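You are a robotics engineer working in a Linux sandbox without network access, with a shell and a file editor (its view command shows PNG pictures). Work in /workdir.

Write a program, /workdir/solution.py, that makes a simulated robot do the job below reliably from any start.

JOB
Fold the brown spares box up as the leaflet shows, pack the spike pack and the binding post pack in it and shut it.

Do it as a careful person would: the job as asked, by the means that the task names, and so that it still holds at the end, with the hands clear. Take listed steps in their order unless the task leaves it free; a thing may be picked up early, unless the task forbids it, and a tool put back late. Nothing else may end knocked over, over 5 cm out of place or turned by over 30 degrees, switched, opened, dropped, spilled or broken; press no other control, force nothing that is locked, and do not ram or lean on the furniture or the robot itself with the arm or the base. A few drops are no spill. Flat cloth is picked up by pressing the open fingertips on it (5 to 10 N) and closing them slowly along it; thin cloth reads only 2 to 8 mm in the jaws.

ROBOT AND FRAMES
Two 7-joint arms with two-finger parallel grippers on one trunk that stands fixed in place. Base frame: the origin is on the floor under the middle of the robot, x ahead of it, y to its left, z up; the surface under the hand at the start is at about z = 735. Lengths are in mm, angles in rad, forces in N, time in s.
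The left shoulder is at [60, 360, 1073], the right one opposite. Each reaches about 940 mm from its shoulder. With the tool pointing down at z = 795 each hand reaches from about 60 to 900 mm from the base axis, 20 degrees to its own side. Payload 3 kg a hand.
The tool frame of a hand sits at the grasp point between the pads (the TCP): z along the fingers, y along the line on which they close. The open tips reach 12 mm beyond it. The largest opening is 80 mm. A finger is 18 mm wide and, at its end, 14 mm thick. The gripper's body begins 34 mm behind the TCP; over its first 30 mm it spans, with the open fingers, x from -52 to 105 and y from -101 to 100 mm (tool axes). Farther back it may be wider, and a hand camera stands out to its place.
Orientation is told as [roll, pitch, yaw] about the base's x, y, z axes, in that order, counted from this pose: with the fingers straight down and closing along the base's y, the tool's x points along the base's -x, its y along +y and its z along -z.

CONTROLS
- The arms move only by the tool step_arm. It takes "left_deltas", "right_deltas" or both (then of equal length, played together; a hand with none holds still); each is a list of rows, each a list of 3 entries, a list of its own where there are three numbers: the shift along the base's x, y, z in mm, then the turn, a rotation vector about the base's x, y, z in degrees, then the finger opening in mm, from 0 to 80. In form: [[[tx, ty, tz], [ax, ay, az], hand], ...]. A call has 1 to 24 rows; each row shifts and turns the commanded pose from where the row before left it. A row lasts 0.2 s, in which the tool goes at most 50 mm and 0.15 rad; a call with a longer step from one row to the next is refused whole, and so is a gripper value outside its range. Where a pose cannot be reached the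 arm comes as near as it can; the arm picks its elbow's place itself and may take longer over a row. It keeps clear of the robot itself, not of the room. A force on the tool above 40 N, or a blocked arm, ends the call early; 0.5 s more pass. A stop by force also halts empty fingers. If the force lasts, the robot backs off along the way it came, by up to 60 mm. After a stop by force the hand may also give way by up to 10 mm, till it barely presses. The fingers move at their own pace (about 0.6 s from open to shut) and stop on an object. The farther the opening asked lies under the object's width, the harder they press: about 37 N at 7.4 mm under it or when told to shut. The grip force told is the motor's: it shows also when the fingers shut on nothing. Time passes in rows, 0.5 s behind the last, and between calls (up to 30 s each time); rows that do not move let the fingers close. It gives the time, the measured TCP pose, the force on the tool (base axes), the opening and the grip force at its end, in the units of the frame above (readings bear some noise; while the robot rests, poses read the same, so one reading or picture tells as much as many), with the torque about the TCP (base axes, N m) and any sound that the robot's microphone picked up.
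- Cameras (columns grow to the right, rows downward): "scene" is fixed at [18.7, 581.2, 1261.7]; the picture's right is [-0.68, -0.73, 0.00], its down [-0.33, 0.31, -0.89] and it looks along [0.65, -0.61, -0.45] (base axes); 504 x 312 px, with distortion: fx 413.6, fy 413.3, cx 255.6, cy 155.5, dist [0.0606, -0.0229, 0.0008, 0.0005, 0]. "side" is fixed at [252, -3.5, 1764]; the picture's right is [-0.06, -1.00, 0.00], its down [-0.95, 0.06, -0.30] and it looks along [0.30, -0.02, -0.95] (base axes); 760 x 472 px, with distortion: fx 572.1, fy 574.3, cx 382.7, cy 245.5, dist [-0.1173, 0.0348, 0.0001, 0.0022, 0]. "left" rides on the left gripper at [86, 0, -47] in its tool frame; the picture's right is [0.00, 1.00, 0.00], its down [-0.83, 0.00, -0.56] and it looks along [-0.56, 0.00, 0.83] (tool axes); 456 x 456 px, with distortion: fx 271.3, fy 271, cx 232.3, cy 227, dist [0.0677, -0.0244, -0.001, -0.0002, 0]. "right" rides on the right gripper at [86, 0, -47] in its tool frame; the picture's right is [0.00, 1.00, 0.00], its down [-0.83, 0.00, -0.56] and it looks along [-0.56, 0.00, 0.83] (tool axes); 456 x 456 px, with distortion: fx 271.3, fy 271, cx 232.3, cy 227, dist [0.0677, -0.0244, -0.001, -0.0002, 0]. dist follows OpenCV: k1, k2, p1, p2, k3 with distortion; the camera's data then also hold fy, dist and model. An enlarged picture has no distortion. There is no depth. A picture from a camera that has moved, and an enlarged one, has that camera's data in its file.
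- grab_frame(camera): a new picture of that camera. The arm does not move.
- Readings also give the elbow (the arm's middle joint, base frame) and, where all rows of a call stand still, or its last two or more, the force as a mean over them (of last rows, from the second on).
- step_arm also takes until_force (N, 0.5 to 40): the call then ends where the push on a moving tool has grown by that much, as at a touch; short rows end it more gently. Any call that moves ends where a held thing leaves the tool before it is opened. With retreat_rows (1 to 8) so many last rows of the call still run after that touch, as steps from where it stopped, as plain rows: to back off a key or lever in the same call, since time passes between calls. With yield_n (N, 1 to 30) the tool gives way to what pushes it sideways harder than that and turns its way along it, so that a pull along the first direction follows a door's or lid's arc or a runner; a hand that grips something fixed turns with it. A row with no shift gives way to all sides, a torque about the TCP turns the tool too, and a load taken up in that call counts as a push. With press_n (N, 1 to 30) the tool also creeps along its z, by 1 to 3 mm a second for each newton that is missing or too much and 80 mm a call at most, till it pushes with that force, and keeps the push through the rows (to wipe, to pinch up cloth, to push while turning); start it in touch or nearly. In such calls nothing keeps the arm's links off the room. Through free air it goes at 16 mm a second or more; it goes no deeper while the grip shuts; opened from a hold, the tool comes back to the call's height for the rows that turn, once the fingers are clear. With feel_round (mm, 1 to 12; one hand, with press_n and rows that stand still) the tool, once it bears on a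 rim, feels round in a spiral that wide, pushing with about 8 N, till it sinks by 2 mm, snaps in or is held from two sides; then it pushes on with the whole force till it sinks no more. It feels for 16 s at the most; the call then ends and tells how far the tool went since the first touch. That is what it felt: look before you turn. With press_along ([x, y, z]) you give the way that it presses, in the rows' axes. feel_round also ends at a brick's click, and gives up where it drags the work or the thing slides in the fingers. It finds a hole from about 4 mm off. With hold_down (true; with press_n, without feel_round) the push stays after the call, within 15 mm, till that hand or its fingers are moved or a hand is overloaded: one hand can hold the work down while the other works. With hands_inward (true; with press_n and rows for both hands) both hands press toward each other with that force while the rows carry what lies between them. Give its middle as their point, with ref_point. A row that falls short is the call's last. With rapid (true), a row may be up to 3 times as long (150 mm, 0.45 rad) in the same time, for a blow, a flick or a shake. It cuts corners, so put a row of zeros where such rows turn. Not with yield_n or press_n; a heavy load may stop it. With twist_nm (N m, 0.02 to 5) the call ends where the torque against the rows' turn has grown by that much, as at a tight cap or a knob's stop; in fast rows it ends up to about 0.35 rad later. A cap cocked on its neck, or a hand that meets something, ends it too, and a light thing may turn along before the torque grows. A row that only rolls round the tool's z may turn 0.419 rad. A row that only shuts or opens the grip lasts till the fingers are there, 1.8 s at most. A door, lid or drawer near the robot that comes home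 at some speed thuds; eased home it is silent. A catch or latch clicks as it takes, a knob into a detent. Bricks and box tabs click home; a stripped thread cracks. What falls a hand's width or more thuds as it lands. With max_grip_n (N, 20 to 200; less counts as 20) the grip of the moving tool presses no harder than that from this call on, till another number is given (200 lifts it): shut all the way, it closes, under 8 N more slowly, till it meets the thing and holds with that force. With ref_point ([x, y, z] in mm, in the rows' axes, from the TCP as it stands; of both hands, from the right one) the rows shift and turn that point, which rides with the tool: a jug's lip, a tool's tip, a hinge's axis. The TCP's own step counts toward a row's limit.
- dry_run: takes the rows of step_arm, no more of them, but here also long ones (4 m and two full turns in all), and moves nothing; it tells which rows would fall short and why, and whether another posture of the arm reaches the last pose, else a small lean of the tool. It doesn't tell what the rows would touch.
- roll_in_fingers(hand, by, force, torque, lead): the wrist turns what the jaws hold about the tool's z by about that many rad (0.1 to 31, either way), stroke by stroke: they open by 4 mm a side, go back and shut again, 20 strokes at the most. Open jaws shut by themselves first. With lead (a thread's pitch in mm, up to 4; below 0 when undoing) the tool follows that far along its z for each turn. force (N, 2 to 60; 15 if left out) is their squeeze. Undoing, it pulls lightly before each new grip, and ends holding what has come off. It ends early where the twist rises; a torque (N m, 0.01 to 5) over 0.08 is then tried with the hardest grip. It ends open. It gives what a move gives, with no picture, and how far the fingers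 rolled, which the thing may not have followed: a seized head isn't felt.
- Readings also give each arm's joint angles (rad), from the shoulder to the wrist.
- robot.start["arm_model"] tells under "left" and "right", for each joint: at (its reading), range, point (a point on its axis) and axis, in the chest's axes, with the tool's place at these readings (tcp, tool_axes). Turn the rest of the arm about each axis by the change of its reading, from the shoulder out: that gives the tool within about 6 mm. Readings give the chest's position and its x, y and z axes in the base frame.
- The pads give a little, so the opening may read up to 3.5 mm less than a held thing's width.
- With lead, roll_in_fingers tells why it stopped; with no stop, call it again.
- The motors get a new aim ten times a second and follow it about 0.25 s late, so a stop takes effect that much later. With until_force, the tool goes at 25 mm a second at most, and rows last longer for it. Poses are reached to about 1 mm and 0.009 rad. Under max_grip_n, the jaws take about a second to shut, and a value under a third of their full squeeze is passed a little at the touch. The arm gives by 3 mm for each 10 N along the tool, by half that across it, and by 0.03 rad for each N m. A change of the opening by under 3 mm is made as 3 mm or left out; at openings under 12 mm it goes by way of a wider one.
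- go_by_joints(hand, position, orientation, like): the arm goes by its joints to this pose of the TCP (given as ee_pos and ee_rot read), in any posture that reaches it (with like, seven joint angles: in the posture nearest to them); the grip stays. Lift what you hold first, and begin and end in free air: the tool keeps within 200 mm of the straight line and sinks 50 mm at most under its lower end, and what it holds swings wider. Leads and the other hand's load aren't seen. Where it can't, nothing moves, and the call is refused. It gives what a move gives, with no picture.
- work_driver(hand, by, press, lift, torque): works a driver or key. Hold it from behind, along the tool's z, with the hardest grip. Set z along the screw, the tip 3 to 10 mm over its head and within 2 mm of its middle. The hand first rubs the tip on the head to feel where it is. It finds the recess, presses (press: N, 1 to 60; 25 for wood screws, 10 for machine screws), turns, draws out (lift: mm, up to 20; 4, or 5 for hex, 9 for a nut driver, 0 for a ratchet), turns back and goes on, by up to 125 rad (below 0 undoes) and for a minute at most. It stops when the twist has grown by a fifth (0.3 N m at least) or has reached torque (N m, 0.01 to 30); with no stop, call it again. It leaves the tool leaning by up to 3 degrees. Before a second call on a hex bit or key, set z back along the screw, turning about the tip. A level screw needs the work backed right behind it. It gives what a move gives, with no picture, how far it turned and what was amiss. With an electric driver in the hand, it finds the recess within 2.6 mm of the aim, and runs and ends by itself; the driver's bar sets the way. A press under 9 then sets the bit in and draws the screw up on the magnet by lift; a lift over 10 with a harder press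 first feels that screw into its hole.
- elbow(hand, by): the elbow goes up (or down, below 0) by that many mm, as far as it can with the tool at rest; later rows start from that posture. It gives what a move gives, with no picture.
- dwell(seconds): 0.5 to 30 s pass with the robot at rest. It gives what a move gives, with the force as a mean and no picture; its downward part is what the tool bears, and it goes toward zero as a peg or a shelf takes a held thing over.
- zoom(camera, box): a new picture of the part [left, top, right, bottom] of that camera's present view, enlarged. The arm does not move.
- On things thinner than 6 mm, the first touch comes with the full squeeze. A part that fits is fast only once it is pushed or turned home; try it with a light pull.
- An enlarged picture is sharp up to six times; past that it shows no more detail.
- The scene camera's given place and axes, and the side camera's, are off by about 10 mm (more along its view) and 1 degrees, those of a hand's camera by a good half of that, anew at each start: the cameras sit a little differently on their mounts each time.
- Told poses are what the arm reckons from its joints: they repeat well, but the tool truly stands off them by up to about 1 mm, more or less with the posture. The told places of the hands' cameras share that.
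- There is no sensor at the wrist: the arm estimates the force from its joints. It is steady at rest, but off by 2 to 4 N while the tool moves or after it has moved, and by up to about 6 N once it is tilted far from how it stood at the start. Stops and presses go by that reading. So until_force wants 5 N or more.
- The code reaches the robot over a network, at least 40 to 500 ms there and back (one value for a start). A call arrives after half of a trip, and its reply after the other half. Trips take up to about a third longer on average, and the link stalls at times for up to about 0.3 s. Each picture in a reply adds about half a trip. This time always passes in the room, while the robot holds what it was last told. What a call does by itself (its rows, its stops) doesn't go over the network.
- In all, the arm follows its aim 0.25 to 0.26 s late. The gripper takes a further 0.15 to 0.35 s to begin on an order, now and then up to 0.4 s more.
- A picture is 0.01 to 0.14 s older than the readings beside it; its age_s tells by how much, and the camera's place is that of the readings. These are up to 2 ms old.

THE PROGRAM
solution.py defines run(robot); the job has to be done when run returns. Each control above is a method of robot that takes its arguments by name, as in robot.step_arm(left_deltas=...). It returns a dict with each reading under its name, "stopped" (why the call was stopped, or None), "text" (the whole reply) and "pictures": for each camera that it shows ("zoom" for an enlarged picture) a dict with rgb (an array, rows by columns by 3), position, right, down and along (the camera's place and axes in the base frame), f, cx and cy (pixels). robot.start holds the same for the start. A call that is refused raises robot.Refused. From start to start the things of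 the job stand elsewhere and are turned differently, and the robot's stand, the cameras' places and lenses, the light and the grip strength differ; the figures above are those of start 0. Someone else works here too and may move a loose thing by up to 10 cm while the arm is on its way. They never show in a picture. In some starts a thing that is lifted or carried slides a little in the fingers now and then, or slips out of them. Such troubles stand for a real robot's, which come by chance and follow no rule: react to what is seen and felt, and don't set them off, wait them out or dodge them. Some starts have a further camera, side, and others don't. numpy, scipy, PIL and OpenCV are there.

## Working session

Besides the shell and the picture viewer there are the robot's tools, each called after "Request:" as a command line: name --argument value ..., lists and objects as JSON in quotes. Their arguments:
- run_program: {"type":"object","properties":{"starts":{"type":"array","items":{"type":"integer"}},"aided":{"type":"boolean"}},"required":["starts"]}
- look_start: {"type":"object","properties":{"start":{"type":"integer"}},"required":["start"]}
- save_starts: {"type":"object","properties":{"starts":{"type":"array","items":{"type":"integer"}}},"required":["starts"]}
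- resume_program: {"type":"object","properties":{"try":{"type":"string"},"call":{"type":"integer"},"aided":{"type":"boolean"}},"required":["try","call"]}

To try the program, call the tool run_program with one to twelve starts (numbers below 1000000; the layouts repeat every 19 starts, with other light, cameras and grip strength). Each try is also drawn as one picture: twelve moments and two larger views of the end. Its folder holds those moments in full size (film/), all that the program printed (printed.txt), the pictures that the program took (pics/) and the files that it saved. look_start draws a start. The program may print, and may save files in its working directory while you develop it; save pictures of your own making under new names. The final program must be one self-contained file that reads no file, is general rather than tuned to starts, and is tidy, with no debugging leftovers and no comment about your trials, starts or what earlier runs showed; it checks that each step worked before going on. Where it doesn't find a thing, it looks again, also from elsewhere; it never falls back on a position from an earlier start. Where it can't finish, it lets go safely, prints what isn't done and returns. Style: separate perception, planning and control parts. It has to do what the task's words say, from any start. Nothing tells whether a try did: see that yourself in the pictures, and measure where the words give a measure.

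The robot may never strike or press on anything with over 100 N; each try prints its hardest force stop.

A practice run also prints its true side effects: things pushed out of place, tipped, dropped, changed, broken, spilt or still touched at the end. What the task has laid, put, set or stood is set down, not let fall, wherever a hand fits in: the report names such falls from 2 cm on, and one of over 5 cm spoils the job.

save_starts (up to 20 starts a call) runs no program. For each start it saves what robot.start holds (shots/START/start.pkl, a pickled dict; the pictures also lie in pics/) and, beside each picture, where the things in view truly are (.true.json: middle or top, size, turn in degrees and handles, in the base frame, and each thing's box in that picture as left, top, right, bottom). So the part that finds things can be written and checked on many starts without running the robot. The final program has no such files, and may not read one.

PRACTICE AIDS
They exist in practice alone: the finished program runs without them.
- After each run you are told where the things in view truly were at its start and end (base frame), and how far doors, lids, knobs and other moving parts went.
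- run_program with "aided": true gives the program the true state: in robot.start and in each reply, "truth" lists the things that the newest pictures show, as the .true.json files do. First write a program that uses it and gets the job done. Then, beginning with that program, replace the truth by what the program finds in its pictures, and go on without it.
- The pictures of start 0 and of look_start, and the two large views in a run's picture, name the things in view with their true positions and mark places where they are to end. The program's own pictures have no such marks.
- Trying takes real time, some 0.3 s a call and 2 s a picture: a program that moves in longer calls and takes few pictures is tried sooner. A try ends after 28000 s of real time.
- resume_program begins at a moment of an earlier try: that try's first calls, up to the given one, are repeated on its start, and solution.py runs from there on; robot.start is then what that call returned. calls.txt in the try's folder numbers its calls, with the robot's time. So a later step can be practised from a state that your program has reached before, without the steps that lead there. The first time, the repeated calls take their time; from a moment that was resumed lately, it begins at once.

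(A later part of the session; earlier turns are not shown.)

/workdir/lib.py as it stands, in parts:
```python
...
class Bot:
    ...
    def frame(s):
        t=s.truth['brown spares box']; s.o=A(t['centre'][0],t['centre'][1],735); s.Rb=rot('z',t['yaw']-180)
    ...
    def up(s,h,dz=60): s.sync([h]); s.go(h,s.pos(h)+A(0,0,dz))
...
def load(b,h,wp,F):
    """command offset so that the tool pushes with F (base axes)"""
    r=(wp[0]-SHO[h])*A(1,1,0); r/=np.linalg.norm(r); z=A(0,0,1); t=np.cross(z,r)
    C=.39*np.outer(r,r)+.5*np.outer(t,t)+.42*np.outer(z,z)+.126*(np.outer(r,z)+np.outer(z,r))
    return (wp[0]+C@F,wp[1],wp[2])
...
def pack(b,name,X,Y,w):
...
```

```bash
mkdir -p /workdir/src; cd /workdir/src; cat > a_model.py <<'E'
"""Fold the brown spares box up, pack the spike pack and the binding post pack in it, and shut it.

Parts: geometry, the model of the box, perception (hand cameras), planning (poses and paths),
control (rows for the arms) and the job (steps, each checked by a look or by feel).

Box frame: origin in the middle of the box's floor, on the bench; Y toward the front wall, Z up.
Lengths are in mm, angles in degrees, forces in N.
"""
import itertools
import math
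import re
from collections import namedtuple

import cv2
import numpy as np
from scipy.optimize import least_squares
from scipy.spatial.transform import Rotation

# ======================================================================== geometry

HANDS = ('left', 'right')
BENCH_Z = 735.0
SHOULDER = {'left': (60.0, 360.0), 'right': (60.0, -360.0)}
DOWN = np.diag([-1.0, 1.0, -1.0])
UP = np.array([0.0, 0.0, 1.0])
TIP = 12.0
FINGER_HALF_WIDTH = 9.0


def vec(*values):
    return np.array(values, float)


def sin(degrees):
    return math.sin(math.radians(degrees))


def cos(degrees):
    return math.cos(math.radians(degrees))


def wrap(degrees, period=360.0):
    return (degrees + period / 2) % period - period / 2


def rot(axis, degrees):
    axis = np.eye(3)['xyz'.index(axis)] if isinstance(axis, str) else np.asarray(axis, float)
    return cv2.Rodrigues(axis / np.linalg.norm(axis) * math.radians(degrees))[0]


class Place(namedtuple('Place', 'x y yaw')):
    """Where a thing lies on the bench."""

    @property
    def axes(self):
        return rot('z', self.yaw)

    @property
    def origin(self):
        return vec(self.x, self.y, BENCH_Z)

    def to_base(self, points):
        return np.asarray(points, float) @ self.axes.T + self.origin

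    def from_base(self, points):
        return (np.asarray(points, float) - self.origin) @ self.axes

    def toward(self, other, share):
        return Place(*(vec(*self) + share * (vec(*other) - vec(*self))))


def rectangle(x0, x1, y0, y1):
    return [(x0, y0), (x1, y0), (x1, y1), (x0, y1)]


def cuboid(xs, ys, zs):
    return np.array(list(itertools.product(xs, ys, zs)), float)


# ======================================================================== the box and the packs

CARD = 3.0
SIDE_X, FRONT_Y, BACK_Y, EAR_Y, WING_X = 91.5, 86.7, -86.0, 83.0, 87.0
WALL, WALL_TOP, INNER_WALL, LID, FLAP, WING = 51.3, 7.0, 48.3, 163.0, 43.0, 43.6
LID_Y = -137.0
FLAP_Y = LID_Y - LID
PACK_SIZE = {'binding post pack': (78.0, 48.0, 22.0), 'spike pack': (70.0, 44.0, 22.0)}

Panel = namedtuple('Panel', 'parent hinge outward outlines')


def side_name(sx):
    return 'far side' if sx > 0 else 'near side'


def ear_name(sx, sy):
    return ('far' if sx > 0 else 'near') + (' front ear' if sy > 0 else ' back ear')


def wing_name(sx):
    return 'far wing' if sx > 0 else 'near wing'


def make_panels():
    """The flat blank: convex outlines, each panel hinged on one that is listed before it."""
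    top_y = FRONT_Y + WALL
    inner_y = top_y + WALL_TOP
    end_y = inner_y + INNER_WALL
    panels = {
        'floor': Panel(None, None, None, [rectangle(-SIDE_X, SIDE_X, BACK_Y, FRONT_Y)]),
        'front wall': Panel('floor', (0, FRONT_Y), (0, 1), [rectangle(-93, 93, FRONT_Y, top_y)]),
        'wall top': Panel('front wall', (0, top_y), (0, 1), [rectangle(-89, 89, top_y, inner_y)]),
        'inner wall': Panel('wall top', (0, inner_y), (0, 1), [rectangle(-86, 86, inner_y, end_y),
                                                               rectangle(34, 67, end_y, end_y + 3),
                                                               rectangle(-67, -34, end_y, end_y + 3)]),
        'back wall': Panel('floor', (0, BACK_Y), (0, -1), [rectangle(-92, 92, LID_Y, BACK_Y)]),
        'lid': Panel('back wall', (0, LID_Y), (0, -1), [rectangle(-88, 88, FLAP_Y, LID_Y)]),
        'flap': Panel('lid', (0, FLAP_Y), (0, -1),
                      [[(-82.5, FLAP_Y), (82.5, FLAP_Y), (70.5, FLAP_Y - FLAP), (-70.5, FLAP_Y - FLAP)]]),
    }
    ear = [(95, EAR_Y), (140.5, EAR_Y), (140.5, 122), (131.5, 143), (95, 143)]
    wing = [(WING_X, -145), (97, -147), (105, -152), (114, -163), (123, -177), (WING_X + WING, -192),
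            (WING_X + WING, -279), (WING_X, -295)]
    for sx in (1, -1):
        panels[side_name(sx)] = Panel('floor', (sx * SIDE_X, 0), (sx, 0),
                                      [rectangle(sx * SIDE_X, sx * (SIDE_X + WALL), -84, 84)])
        panels[wing_name(sx)] = Panel('lid', (sx * WING_X, 0), (sx, 0), [[(sx * x, y) for x, y in wing]])
        for sy in (1, -1):
            panels[ear_name(sx, sy)] = Panel(side_name(sx), (0, sy * EAR_Y), (0, sy),
                                             [[(sx * x, sy * y) for x, y in ear]])
    return panels


PANELS = make_panels()
CREASES = [name for name in PANELS if name != 'floor']


def panel_frames(folds):
    """For each panel the turn and shift that take it from the flat blank to these crease angles."""
    frames = {'floor': (np.eye(3), np.zeros(3))}
    for name in CREASES:
        panel = PANELS[name]
        turn = rot((panel.outward[1], -panel.outward[0], 0), folds[name])
        hinge = vec(*panel.hinge, CARD / 2)
        axes, shift = frames[panel.parent]
        frames[name] = (axes @ turn, axes @ (hinge - turn @ hinge) + shift)
    return frames


def panel_solids(place, folds):
    """The corners of each convex piece of card, in the base frame."""
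    for name, (axes, shift) in panel_frames(folds).items():
        for outline in PANELS[name].outlines:
            corners = vec(*[(x, y, z) for x, y in outline for z in (0, CARD)])
            yield place.to_base(corners @ axes.T + shift)


def make_rim_samples(spacing=4.0):
    """Points on both rims of every panel: panel number, point, direction of the rim, the two faces' normals."""
    rows = []
    for number, panel in enumerate(PANELS.values()):
        for outline in panel.outlines:
            corners = vec(*[(x, y, 0) for x, y in outline])
            for a, b in zip(corners, np.roll(corners, -1, axis=0)):
                length = np.linalg.norm(b - a)
                along = (b - a) / length
                cut = np.cross(along, UP)
                cut *= np.sign(cut @ (a - corners.mean(axis=0)))
                for s, face in itertools.product(np.arange(3.0, length - 2.9, spacing), (0, 1)):
                    rows.append((number, a + s * along + face * CARD * UP, along, cut, (2 * face - 1) * UP))
    return [np.array(column) for column in zip(*rows)]


RIM_PANEL, RIM_POINT, RIM_ALONG, RIM_CUT, RIM_FACE = make_rim_samples()


def rim_frames(place, folds, which):
    """The turn and shift, into the base frame, of the rim samples with these numbers."""
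    frames = panel_frames(folds)
    axes = place.axes @ np.array([frames[name][0] for name in PANELS])
    shifts = place.to_base([frames[name][1] for name in PANELS])
    return axes[RIM_PANEL[which]], shifts[RIM_PANEL[which]]


def turned(axes, vectors):
    return np.einsum('nij,nj->ni', axes, vectors)


def rim_points(place, folds, which):
    axes, shifts = rim_frames(place, folds, which)
    return turned(axes, RIM_POINT[which]) + shifts


E
cat > b_see.py <<'E'
# ======================================================================== perception

CARD_TONE = 0.40
MAP_CELL = 4.0
MAP_X = np.arange(200.0, 1000.0, MAP_CELL)
MAP_Y = np.arange(-720.0, 620.0, MAP_CELL)


def hand_solids(opening, with_camera):
    """Boxes that cover a hand and its wrist, in the tool frame."""
    half = opening / 2
    solids = [cuboid((-33, 33), (-103, 103), (-115, -33)), cuboid((-54, -24), (-22, 22), (-80, -41)),
              cuboid((-62, 62), (-62, 62), (-330, -115))]
    for sign in (1, -1):
        solids += [cuboid((-12, 12), (sign * (half - 2), sign * (half + 18)), (-8, TIP + 2)),
                   cuboid((-13, 13), (sign * (half - 2), sign * (half + 30)), (-35, -8))]
    return solids + ([cuboid((30, 108), (-24, 24), (-115, -31))] if with_camera else [])


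class Camera:
    """What is learned about a hand camera: the error of its mount and the colour that grey has in it."""

    def __init__(self):
        self.mount = np.zeros(6)
        self.cast = None


class View:
    """One picture of a hand camera, freed of distortion and split into colours."""

    def __init__(self, camera, picture, robot_solids):
        self.camera = camera
        self.focal = vec(picture['f'], picture.get('fy', picture['f']))
        self.centre = vec(picture['cx'], picture['cy'])
        self.told_position = np.asarray(picture['position'], float)
        self.told_axes = np.column_stack([picture['right'], picture['down'], picture['along']])
        self.shape = picture['rgb'].shape[:2]
        matrix = vec((self.focal[0], 0, self.centre[0]), (0, self.focal[1], self.centre[1]), (0, 0, 1))
        maps = cv2.initUndistortRectifyMap(matrix, np.asarray(picture.get('dist', np.zeros(5)), float), None,
                                           matrix, self.shape[::-1], cv2.CV_32FC1)
        rgb = cv2.remap(picture['rgb'].astype(np.float32), *maps, cv2.INTER_LINEAR)
        inside = (maps[0] > 1) & (maps[0] < self.shape[1] - 2) & (maps[1] > 1) & (maps[1] < self.shape[0] - 2)
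        self.clear = inside & ~self.draw(robot_solids)
        self.classify(rgb)

    def classify(self, rgb):
        logs = np.log(cv2.GaussianBlur(rgb, (0, 0), 0.7) + 4)
        tones = logs[..., :1] - logs[..., 1:]
        if self.camera.cast is None:
            self.camera.cast = self.find_cast(tones[self.clear & (rgb[..., 1] > 50)])
        redness, tone = np.moveaxis(tones - self.camera.cast, 2, 0)
        self.warmth = rgb[..., 0] - rgb[..., 2] * math.exp(self.camera.cast[1])
        self.card = (tone > CARD_TONE) & (redness < 0.6 * tone + 0.1)
        self.bench = (np.abs(tone) < 0.15) & (np.abs(redness) < 0.1) & self.clear
        self.pack = {'binding post pack': (redness > 0.6) & (redness > 0.75 * tone) & self.clear,
                     'spike pack': (redness < -0.35) & (tone < -0.3) & self.clear}

    @staticmethod
    def find_cast(tones):
        """The bench is the least warm of the large plain areas."""
        plain = tones[np.abs(tones[:, 1]) < 0.3]
        cool = plain[np.abs(plain[:, 1] - np.percentile(plain[:, 1], 25)) < 0.07]
        return np.median(cool, axis=0)

    def pose(self, mount=None):
        mount = self.camera.mount if mount is None else mount
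        return (self.told_position + self.told_axes @ mount[:3],
                self.told_axes @ cv2.Rodrigues(np.radians(mount[3:]))[0])

    def local(self, points, mount=None):
        position, axes = self.pose(mount)
        return (points - position) @ axes

    def pixels(self, local):
        return self.centre + self.focal * local[..., :2] / np.maximum(local[..., 2:], 1.0)

    def project(self, points, mount=None):
        return self.pixels(self.local(points, mount))

    def on_level(self, pixels, z):
        """Where the rays through these pixels meet a level plane."""
        position, axes = self.pose()
        rays = np.column_stack([(pixels - self.centre) / self.focal, np.ones(len(pixels))]) @ axes.T
        return position + rays * ((z - position[2]) / np.minimum(rays[:, 2:], -1e-3))

    def draw(self, solids, near=8.0):
        """The pixels that these convex solids cover."""
        mask = np.zeros(self.shape, np.uint8)
        for solid in solids:
            local = self.local(solid)
            front, behind = local[local[:, 2] > near], local[local[:, 2] <= near]
            if len(front) == 0:
                continue
            cuts = [a + (b - a) * (near - a[2]) / (b[2] - a[2]) for a in front for b in behind]
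            pixels = self.pixels(np.vstack([front] + cuts))
            cv2.fillConvexPoly(mask, cv2.convexHull(np.round(pixels * 16).astype(np.int32)), 1, shift=4)
        return mask > 0

    @staticmethod
    def sample(image, pixels):
        pixels = pixels.astype(np.float32)
        return cv2.remap(image.astype(np.float32), pixels[..., 0], pixels[..., 1], cv2.INTER_LINEAR)

    def from_above(self, mask):
        """A mask laid onto the map of the bench; rows go along x."""
        cells = np.stack(np.meshgrid(MAP_X, MAP_Y, [BENCH_Z], indexing='ij'), axis=-1)[:, :, 0]
        local = self.local(cells)
        return (self.sample(mask, self.pixels(local)) > 0.5) & (local[..., 2] > 20)


Matches = namedtuple('Matches', 'view which normal pixel expected')


def match_outline(view, place, folds, reach):
    """Find the edge of the card near each point of the outline that the model shows in this view."""
    which = np.arange(len(RIM_POINT))
    axes, shifts = rim_frames(place, folds, which)
    points = turned(axes, RIM_POINT) + shifts
    sight = view.pose()[0] - points
    cut, face = turned(axes, RIM_CUT), turned(axes, RIM_FACE)
    local = view.local(points)
    pixel = view.pixels(local)
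    tangent = view.project(points + turned(axes, RIM_ALONG)) - pixel
    length = np.linalg.norm(tangent, axis=1) + 1e-9
    normal = np.column_stack([tangent[:, 1], -tangent[:, 0]]) / length[:, None]
    normal *= np.sign(np.sum(normal * (view.project(points + cut + face) - pixel), axis=1))[:, None]
    on_outline = (np.sum(sight * cut, axis=1) > 0) != (np.sum(sight * face, axis=1) > 0)
    keep = on_outline & (local[:, 2] > 30) & (length > 0.25) & np.all((pixel > 4) & (pixel < view.shape[0] - 5), axis=1)
    which, pixel, normal = which[keep], pixel[keep], normal[keep]
    if len(which) == 0:
        return Matches(view, which, normal, pixel, 0)

    def profile(image, steps):
        return view.sample(image, pixel[:, None] + normal[:, None] * np.asarray(steps, float)[:, None])

    covered = view.draw(panel_solids(place, folds))
    keep = ((profile(covered, (2, 3, 4, 5)).max(axis=1) < 0.5) & (profile(covered, (-3, -2)).min(axis=1) > 0.5)
            & (profile(view.clear, (-4, 0, 4)).min(axis=1) > 0.9))
    steps = np.arange(-reach - 3, reach + 4)
    card, warmth, clear = (profile(image, steps) for image in (view.card, view.warmth, view.clear))
    at = np.arange(3, len(steps) - 3)
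    is_edge = ((card[:, at - 2] > 0.5) & (card[:, at - 3] > 0.5) & (card[:, at + 2] < 0.5) & (card[:, at + 3] < 0.5)
               & (clear[:, at + 3] > 0.9))
    drop = np.where(is_edge, warmth[:, at - 1] - warmth[:, at + 1], 0) / (1 + (steps[at] / (1.5 * reach)) ** 2)
    best = at[drop.argmax(axis=1)]
    window = np.take_along_axis(warmth, best[:, None] + np.arange(-3, 4), axis=1)
    inner, outer = window[:, :2].mean(axis=1), window[:, -2:].mean(axis=1)
    share = np.clip((window[:, 2:5] - outer[:, None]) / np.maximum(inner - outer, 1)[:, None], -0.1, 1.1)
    offset = steps[best] + share.sum(axis=1) - 1.5
    found = keep & (drop.max(axis=1) > 0) & (inner - outer > 6)
    return Matches(view, which[found], normal[found], (pixel + normal * offset[:, None])[found], int(keep.sum()))


class BoxEstimate:
    """The place of the box and the angles of its creases, kept up to date from pictures."""

    def __init__(self):
        self.place = None
        self.folds = dict.fromkeys(CREASES, 0.0)
        self.doubt = dict.fromkeys(CREASES, 0.0)

    def expect(self, name, angle, doubt=3.0):
        self.folds[name], self.doubt[name] = angle, doubt

    def fit(self, views, reaches=(14, 7, 4, 3), cameras=()):
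        """Fit the place, the folded creases and the mounts of these cameras to the outline; tell the share that fits."""
        loose = [name for name in CREASES if self.doubt[name] > 0]
        prior = vec(*self.place, *[self.folds[name] for name in loose], *[0] * 6 * len(cameras))
        spread = vec(30, 30, 10, *[self.doubt[name] for name in loose], *(6, 6, 8, 0.8, 0.8, 0.8) * len(cameras))
        state = np.concatenate([prior[:3 + len(loose)]] + [camera.mount for camera in cameras])

        def unpack(x):
            mounts = dict(zip(cameras, x[3 + len(loose):].reshape(-1, 6)))
            return Place(*x[:3]), {**self.folds, **dict(zip(loose, x[3:]))}, mounts

        def misses(x):
            place, folds, mounts = unpack(x)
            return np.concatenate([np.sum(m.normal * (m.view.project(rim_points(place, folds, m.which),
                                                                     mounts.get(m.view.camera)) - m.pixel), axis=1)
                                   for m in matches])

        for reach in reaches:
            matches = [match_outline(view, *unpack(state)[:2], reach) for view in views]
            if sum(len(m.which) for m in matches) < 25:
                return 0.0
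            for scale in (reach / 2, reach / 4, reach / 6):
                miss = misses(state)
                slopes = np.column_stack([(misses(state + 0.01 * e) - miss) / 0.01 for e in np.eye(len(state))])
                weighted = slopes.T / (1 + (miss / scale) ** 2)
                state = state - np.linalg.solve(weighted @ slopes + np.diag(spread ** -2.0),
                                                weighted @ miss + (state - prior) / spread ** 2)
            for camera, mount in unpack(state)[2].items():
                camera.mount = mount
        self.place, self.folds, _ = unpack(state)
        return float(np.sum(np.abs(misses(state)) < 1.2) / max(sum(m.expected for m in matches), 60))

    def search(self, views, yaws):
        """Set the place to where the model's outline best covers the card seen anywhere on the bench."""
        card = np.any([view.from_above(view.card & view.clear) for view in views], axis=0)
        other = np.any([view.from_above(~view.card & view.clear) for view in views], axis=0)
        seen = np.where(other, -1, card).astype(np.float32)
        eye = np.mean([view.pose()[0] for view in views], axis=0)
        here = self.place or Place(eye[0], eye[1], 0)
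        half, best = 105, -np.inf
        for yaw in yaws:
            shape = np.zeros((2 * half + 1,) * 2, np.uint8)
            for solid in panel_solids(here._replace(yaw=yaw), self.folds):
                shadow = eye + (solid - eye) * (eye[2] - BENCH_Z) / np.maximum(eye[2] - solid[:, 2:], 30)
                cells = (shadow - here.origin)[:, 1::-1] / MAP_CELL + half
                cv2.fillConvexPoly(shape, cv2.convexHull(np.round(cells).astype(np.int32)), 1)
            pattern = 2.0 * shape - cv2.dilate(shape, np.ones((13, 13), np.uint8))
            score = cv2.filter2D(seen, -1, pattern.astype(np.float32), borderType=cv2.BORDER_CONSTANT)
            if score.max() > best:
                best = score.max()
                i, j = np.unravel_index(score.argmax(), score.shape)
                self.place = Place(MAP_X[i], MAP_Y[j], yaw)

    def mismatch(self, views, folds):
        """How many pixels disagree with the model at these crease angles."""
        solids = list(panel_solids(self.place, {**self.folds, **folds}))
        return sum(np.count_nonzero((view.draw(solids) != view.card) & view.clear) for view in views)

    def choose(self, views, options):
        """Take that set of crease angles which explains the pictures best."""
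        self.folds.update(min(options, key=lambda folds: self.mismatch(views, folds)))


def find_pack(view, name, floor=0.0):
    """The place of a pack that lies flat, this high over the bench, and its miss in pixels; None if not seen."""
    length, width, height = PACK_SIZE[name]
    corners = cuboid((-length / 2, length / 2), (-width / 2, width / 2), (floor, floor + height))
    directions = vec(*[(cos(a), sin(a)) for a in range(0, 360, 10)]).T
    mask = cv2.morphologyEx(view.pack[name].astype(np.uint8), cv2.MORPH_OPEN, np.ones((2, 2), np.uint8), anchor=(0, 0))
    mask &= view.pack[name]
    gap = int(view.focal[0] * 16 / (view.pose()[0][2] - BENCH_Z)) | 1
    count, labels = cv2.connectedComponents(cv2.dilate(mask, np.ones((gap, gap), np.uint8)))
    found = []
    for label in range(1, count):
        pixels = np.argwhere((labels == label) & (mask > 0))[:, ::-1].astype(float)
        if len(pixels) < 80:
            continue
        reach = (pixels @ directions).max(axis=0)
        x, y, _ = view.on_level(pixels.mean(axis=0, keepdims=True), BENCH_Z + floor + height)[0]

        def misses(place):
            return (view.project(Place(*place).to_base(corners)) @ directions).max(axis=0) - reach

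        fit = min((least_squares(misses, (x, y, yaw), loss='soft_l1') for yaw in (0, 45, 90, 135)),
                  key=lambda result: result.cost)
        found.append((Place(*fit.x[:2], wrap(fit.x[2], 180)), float(np.mean(np.abs(fit.fun)))))
    return min(found, key=lambda item: item[1], default=None)


class Bench:
    """The front edge of the bench and the part of its top that was seen bare."""

    def __init__(self, views):
        self.bare = np.any([view.from_above(view.bench) for view in views], axis=0)
        seen = np.any([view.from_above(view.clear & ~view.card) for view in views], axis=0)
        middle = np.abs(MAP_Y) < 400
        share = self.bare[:, middle].sum(axis=1) / np.maximum(seen[:, middle].sum(axis=1), 30)
        span = 12
        rises = [share[i:i + span].mean() - share[max(i - span, 0):i].mean() for i in range(1, len(share) - span)]
        self.edge = float(MAP_X[1 + int(np.argmax(rises))] - MAP_CELL / 2)


E
cat > c_ctl.py <<'E'
# ======================================================================== control

Pose = namedtuple('Pose', 'position axes grip', defaults=(None,))


class Trouble(Exception):
    """A move was stopped, or a step did not give what it should."""


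class Arms:
    """Plays paths of tool poses as rows and keeps track of what the arms were told."""

    def __init__(self, robot):
        self.robot = robot
        self.reading = robot.start
        self.grip = {hand: float(np.clip(round(self.opening(hand)), 0, 80)) for hand in HANDS}
        self.aim = {}
        self.sounds = ''
        self.anchor(*HANDS)

    def pose(self, hand):
        axes = Rotation.from_euler('xyz', self.reading[hand + '_ee_rot']).as_matrix() @ DOWN
        return Pose(vec(*self.reading[hand + '_ee_pos']), axes)

    def force(self, hand):
        return vec(*self.reading[hand + '_force'])

    def opening(self, hand):
        return self.reading[hand + '_opening']

    def squeeze(self, hand):
        return self.reading[hand + '_grasp_force']

    def anchor(self, *hands):
        """Count further moves from the measured pose: right in free air, and after a stop."""
        for hand in hands:
            self.aim[hand] = self.pose(hand)

    def note(self, reading):
        self.reading = reading
        self.sounds += ' '.join(re.findall(r'heard:.*', reading['text']))

    def wait(self, seconds):
        self.note(self.robot.dwell(seconds=seconds))

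    def stages(self, paths, step, turn):
        """Cut the hands' paths, which are walked side by side, into poses one row apart."""
        last = {hand: self.aim[hand]._replace(grip=self.grip[hand]) for hand in paths}
        stages = []
        for poses in zip(*paths.values()):
            legs = {}
            for hand, pose in zip(paths, poses):
                start = last[hand]
                last[hand] = Pose(*(old if new is None else new for old, new in zip(start, pose)))
                legs[hand] = (start, last[hand].position - start.position,
                              Rotation.from_matrix(last[hand].axes @ start.axes.T).as_rotvec())
            count = max(max(math.ceil(np.linalg.norm(shift) / step),
                            math.ceil(math.degrees(np.linalg.norm(spin)) / turn), 1) for _, shift, spin in legs.values())
            for share in np.arange(1, count + 1) / count:
                stages.append({hand: Pose(start.position + share * shift, cv2.Rodrigues(share * spin)[0] @ start.axes,
                                          last[hand].grip) for hand, (start, shift, spin) in legs.items()})
        return stages

    def play(self, stages):
        rows = {}
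        for stage in stages:
            for hand, pose in stage.items():
                spin = Rotation.from_matrix(pose.axes @ self.aim[hand].axes.T).as_rotvec(degrees=True)
                rows.setdefault(hand + '_deltas', []).append(
                    [(pose.position - self.aim[hand].position).tolist(), spin.tolist(), float(pose.grip)])
                self.aim[hand], self.grip[hand] = pose, pose.grip
        self.note(self.robot.step_arm(**rows))
        return self.reading['stopped']

    def move(self, paths, step=40.0, turn=8.0):
        """Walk the paths at no more than this many mm and degrees a row."""
        stages = self.stages(paths, step, turn)
        for _ in range(6):
            while stages:
                stopped = self.play(stages[:24])
                if stopped:
                    break
                stages = stages[24:]
            else:
                return
            idle = {hand: self.aim[hand]._replace(grip=self.grip[hand]) for hand in HANDS if hand not in paths}
            self.anchor(*HANDS)
            if 'left the tool' not in stopped:
                raise Trouble(stopped)
            row = re.search(r'stopped in row (\d+)', self.reading['text'])
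            stages = [{**idle, **stage} for stage in stages[min(int(row.group(1)) if row else 1, len(stages)) - 1:]]
            stages[:1] = self.stages({hand: [pose] for hand, pose in stages[0].items()}, step, turn)
        raise Trouble('the move was stopped again and again')

    def path(self, hand, poses, step=40.0, turn=8.0, rest=0):
        self.move({hand: list(poses) + [Pose(None, None)] * rest}, step, turn)

    def fly(self, hand, *poses, step=40.0):
        """A path that ends in free air."""
        self.path(hand, poses, step)
        self.anchor(hand)

    def shift(self, hand, offset, step=40.0, grip=None):
        self.path(hand, [Pose(self.aim[hand].position + offset, None, grip)], step)

    def set_grip(self, hand, opening, rest=0):
        self.path(hand, [Pose(None, None, opening)], rest=rest)

    def rise(self, hand, height):
        """Straight up, till the fingertips are at least this high over the bench."""
        position = self.aim[hand].position.copy()
        if position[2] < BENCH_Z + TIP + height:
            position[2] = BENCH_Z + TIP + height
            self.fly(hand, Pose(position, None))

    def solids(self, seen_from):
        for hand in HANDS:
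            pose = self.pose(hand)
            for solid in hand_solids(self.opening(hand), hand != seen_from):
                yield solid @ pose.axes.T + pose.position

    def picture(self, hand):
        return self.robot.grab_frame(camera=hand)['pictures'][hand]


E
cat > t1.py <<'E'
import pickle
def outward(hand, lean=0.0):
    sign = -1 if hand == 'left' else 1
    return rot('x', sign * lean) @ rot('z', sign * 90) @ DOWN
def tool(place, point, axes, grip=None, at=(0, 0, TIP)):
    axes = place.axes @ axes
    return Pose(place.to_base(point) - axes @ vec(*at), axes, grip)
def run(robot):
    arms=Arms(robot); cams={h:Camera() for h in HANDS}; box=BoxEstimate(); log=[]; T={}
    def view(h):
        r=robot.grab_frame(camera=h); pic=r['pictures'][h]; sol=list(arms.solids(h))
        for t in r.get('truth') or []: T[t['name']]=t
        log.append(dict(hand=h,pic=pic,solids=sol,truth=r.get('truth'),reading={k:v for k,v in arms.reading.items() if k not in('pictures','truth','arm_model')}))
        return View(cams[h],pic,sol)
    def both(l,r,**k): arms.move({'left':l,'right':r},**k); arms.anchor(*HANDS)
    def tp():
        t=T['brown spares box']; return t['centre'][:2],wrap(t['yaw']-180)
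    O=Place(0,0,0)
    both([tool(O,(420,190,270),DOWN,80)],[tool(O,(420,-220,270),DOWN,80)])
    V=[view(h) for h in HANDS]
    box.search(V,range(-90,91,4)); q=box.fit(V); bench=Bench(V)
    print('first',np.round(box.place,1),round(q,2),tp(),'edge',bench.edge)
    p=box.place
    for l,r in((((-90,150,130),DOWN),((-60,-200,150),DOWN)),(((-40,130,130),outward('left')),((0,-225,190),outward('right'))),(((-40,120,250),outward('left')),((0,-150,120),outward('right')))):
        both([tool(p,*l)],[tool(p,*r)]); V+=[view(h) for h in HANDS]
    q=box.fit(V,cameras=list(cams.values()))
    print('cal',np.round(box.place,1),round(q,2),[c.mount.round(2) for c in cams.values()])
    for n in PACK_SIZE: print(n,[(np.round(f[0]).tolist(),round(f[1],1)) for f in (find_pack(v,n) for v in V[:4:2]) if f],T[n]['centre'][:2],wrap(T[n]['yaw'],180))
    pickle.dump(log,open('log.pkl','wb'))
    for it in range(2):
        p=box.place; goal=Place(min(max(p.x,bench.edge+112),bench.edge+185,630),p.y,0)
        def pr(pl,z): return [tool(pl,(-35,160,z),outward('left'),40)],[tool(pl,(0,-120,z),outward('right'),40)]
        both(*pr(p,40)); both(*pr(p,10),step=20); f0=[arms.force(h)[2] for h in HANDS]
        l,r=pr(p,-1); arms.move({'left':l,'right':r},step=3); print('F',[round(arms.force(h)[2]-f,1) for h,f in zip(HANDS,f0)])
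        P=[pr(p.toward(goal,s),-1) for s in np.linspace(0,1,7)[1:]]
        try: arms.move({'left':[a[0][0] for a in P],'right':[a[1][0] for a in P]},step=2.2,turn=2)
        except Trouble as e: print('trouble',e)
        print('F',[arms.force(h).round() for h in HANDS])
        both(*[[Pose(arms.aim[h].position+40*UP,None)] for h in HANDS])
        both([tool(goal,(-40,130,170),outward('left'),80)],[tool(goal,(0,-225,190),outward('right'),80)])
        V=[view(h) for h in HANDS]; box.search(V,np.arange(-60,61,4.)); q=box.fit(V)
        print('goal',np.round(goal),'now',np.round(box.place,1),round(q,2),tp(),arms.reading['clock'])
    pickle.dump(log,open('log.pkl','wb'))
E
cat a_model.py b_see.py c_ctl.py > /workdir/core.py; cd /workdir; cat > v/t0.py <<'E'
import sys,time; sys.path.insert(0,'/workdir')
from core import *
import pickle,json,glob
class Rb: pass
for n in range(19):
    s=pickle.load(open(f'shots/{n}/start.pkl','rb')); T={}
    for f in glob.glob(f'shots/{n}/pics/*.true.json'):
        for t in json.load(open(f))['things']: T[t['name']]=t
    r=Rb(); r.start=s; arms=Arms(r); t0=time.time()
    V=[View(Camera(),s['pictures'][h],list(arms.solids(h))) for h in HANDS]
    box=BoxEstimate(); box.search(V,range(-90,91,4)); p0=box.place; q=box.fit(V); b=T['brown spares box']
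    out=f"{n} {np.round(vec(*p0)-vec(*b['centre'][:2],wrap(b['yaw']-180)))} {np.round(vec(*box.place)-vec(*b['centre'][:2],wrap(b['yaw']-180)),1)} q{q:.2f} cast {V[0].camera.cast.round(2)} edge {Bench(V).edge}"
    for k in PACK_SIZE:
        f=find_pack(V[0],k)
        if f: d=vec(*f[0])-vec(*T[k]['centre'][:2],T[k]['yaw']); d[2]=wrap(d[2],180); out+=f" {k[:2]} {d.round()} {f[1]:.1f}"
    print(out,'%.1fs'%(time.time()-t0))
E
python3 v/t0.py
```

```text
0 [10.  9. -3.] [ 5.6 12.2 -0.8] q0.43 cast [-0.03  0.03] edge 426.0 bi [ 2. -4.  0.] 1.7 sp [-0. -3.  7.] 2.5 0.6s
1 [ 2. -2. -1.] [ 0.9  0.3 -0.4] q0.80 cast [-0.04 -0.05] edge 530.0 bi [ 7. -1. -1.] 1.8 sp [11. -2. -3.] 1.6 0.6s
2 [-1. -4. -2.] [-6.3  4.1  0.6] q0.52 cast [0.   0.06] edge 414.0 bi [638.  29. -72.] 7.1 sp [ 4. -5.  1.] 1.5 0.6s
3 [0. 5. 0.] [1.1 2.7 0.4] q0.68 cast [-0.    0.05] edge 386.0 bi [  1.  15. -20.] 9.2 sp [-8.  5. -0.] 2.1 0.6s
4 [-2.  0. -1.] [ 0.3  1.5 -0.1] q0.75 cast [0.01 0.05] edge 374.0 bi [2. 4. 1.] 1.3 sp [ 2.  5. -0.] 1.4 0.5s
5 [-12.   0.   0.] [-11.3  -2.5   0.9] q0.80 cast [0.03 0.1 ] edge 446.0 sp [-3. -5. -0.] 1.0 0.5s
6 [-6. -4. -1.] [-5.1 -8.3  0.1] q0.34 cast [0.01 0.01] edge 474.0 bi [  9. -10.  -0.] 1.3 sp [ 4. -9. -0.] 1.2 0.6s
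7 [11. -4. -2.] [ 9.3 -4.8 -0.6] q0.73 cast [-0.02  0.  ] edge 382.0 bi [ 6. -7.  0.] 2.4 sp [ 5. -8.  1.] 2.0 0.5s
8 [10. -2. -1.] [ 2.9 -4.3  0.3] q0.53 cast [-0.02  0.  ] edge 414.0 bi [-1. -1. -1.] 1.3 sp [ 2. -4. -2.] 1.4 0.5s
9 [-3.  1. -1.] [-3.2  1.2 -0.1] q0.82 cast [-0.01  0.03] edge 502.0 bi [ 4.  1. -0.] 2.4 sp [3. 3. 1.] 2.0 0.6s
10 [-3. -8. -2.] [-7.1 -8.6 -1.2] q0.49 cast [-0.05 -0.07] edge 506.0 bi [557.  48. -20.] 7.6 sp [  3.   6. -12.] 2.5 0.6s
11 [-5. -2.  1.] [-5.1  3.4 -0.2] q0.71 cast [0.02 0.04] edge 466.0 bi [ -7. -10.  18.] 4.1 sp [-5. -7. 10.] 3.0 0.5s
12 [ 1. -1.  1.] [-2.1 -2.   0.5] q0.70 cast [-0.07 -0.07] edge 470.0 bi [9. 8. 1.] 8.1 sp [-3. -7. -0.] 1.4 0.5s
13 [ 1. -8.  2.] [ 0.8 -4.3 -0.5] q0.47 cast [-0.09 -0.17] edge 470.0 bi [-1. -9.  0.] 2.5 sp [  1. -10.   3.] 2.7 0.5s
14 [6. 1. 1.] [6.1 2.6 0.7] q0.35 cast [0.03 0.08] edge 434.0 bi [675.  61.  34.] 5.9 sp [10. -1.  1.] 0.8 0.6s
15 [-6.  4. -1.] [-6.5  0.7 -0.4] q0.72 cast [-0.02  0.02] edge 542.0 sp [-1.  3. -0.] 0.7 0.5s
16 [ 1.  5. -1.] [ 1.3  2.7 -0.8] q0.67 cast [-0.06 -0.08] edge 470.0 bi [-3.  2. -2.] 2.0 sp [48. 18. 75.] 26.3 0.6s
17 [ 6.  3. -1.] [2.  3.8 0.7] q0.66 cast [-0.1  -0.13] edge 426.0 bi [568. 115.  -4.] 6.3 sp [ -8.  10. -23.] 4.7 0.6s
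18 [-6.  6.  2.] [ 0.6 -1.1 -0.1] q0.55 cast [-0.02  0.01] edge 474.0 bi [ 4. -1. -0.] 1.9 sp [ 3. -1. -2.] 3.2 0.5s
```

```bash
cd /workdir && ls && wc -l src/* lib.py
```

```text
__pycache__
core.py
e.py
lay.py
lib.py
lib_aided.py
mk.sh
mont.py
pics
runs
shots
solution.py
src
start0
v
  193 src/a_model.py
  266 src/b_see.py
  125 src/c_ctl.py
   43 src/t1.py
  272 lib.py
  899 total
```

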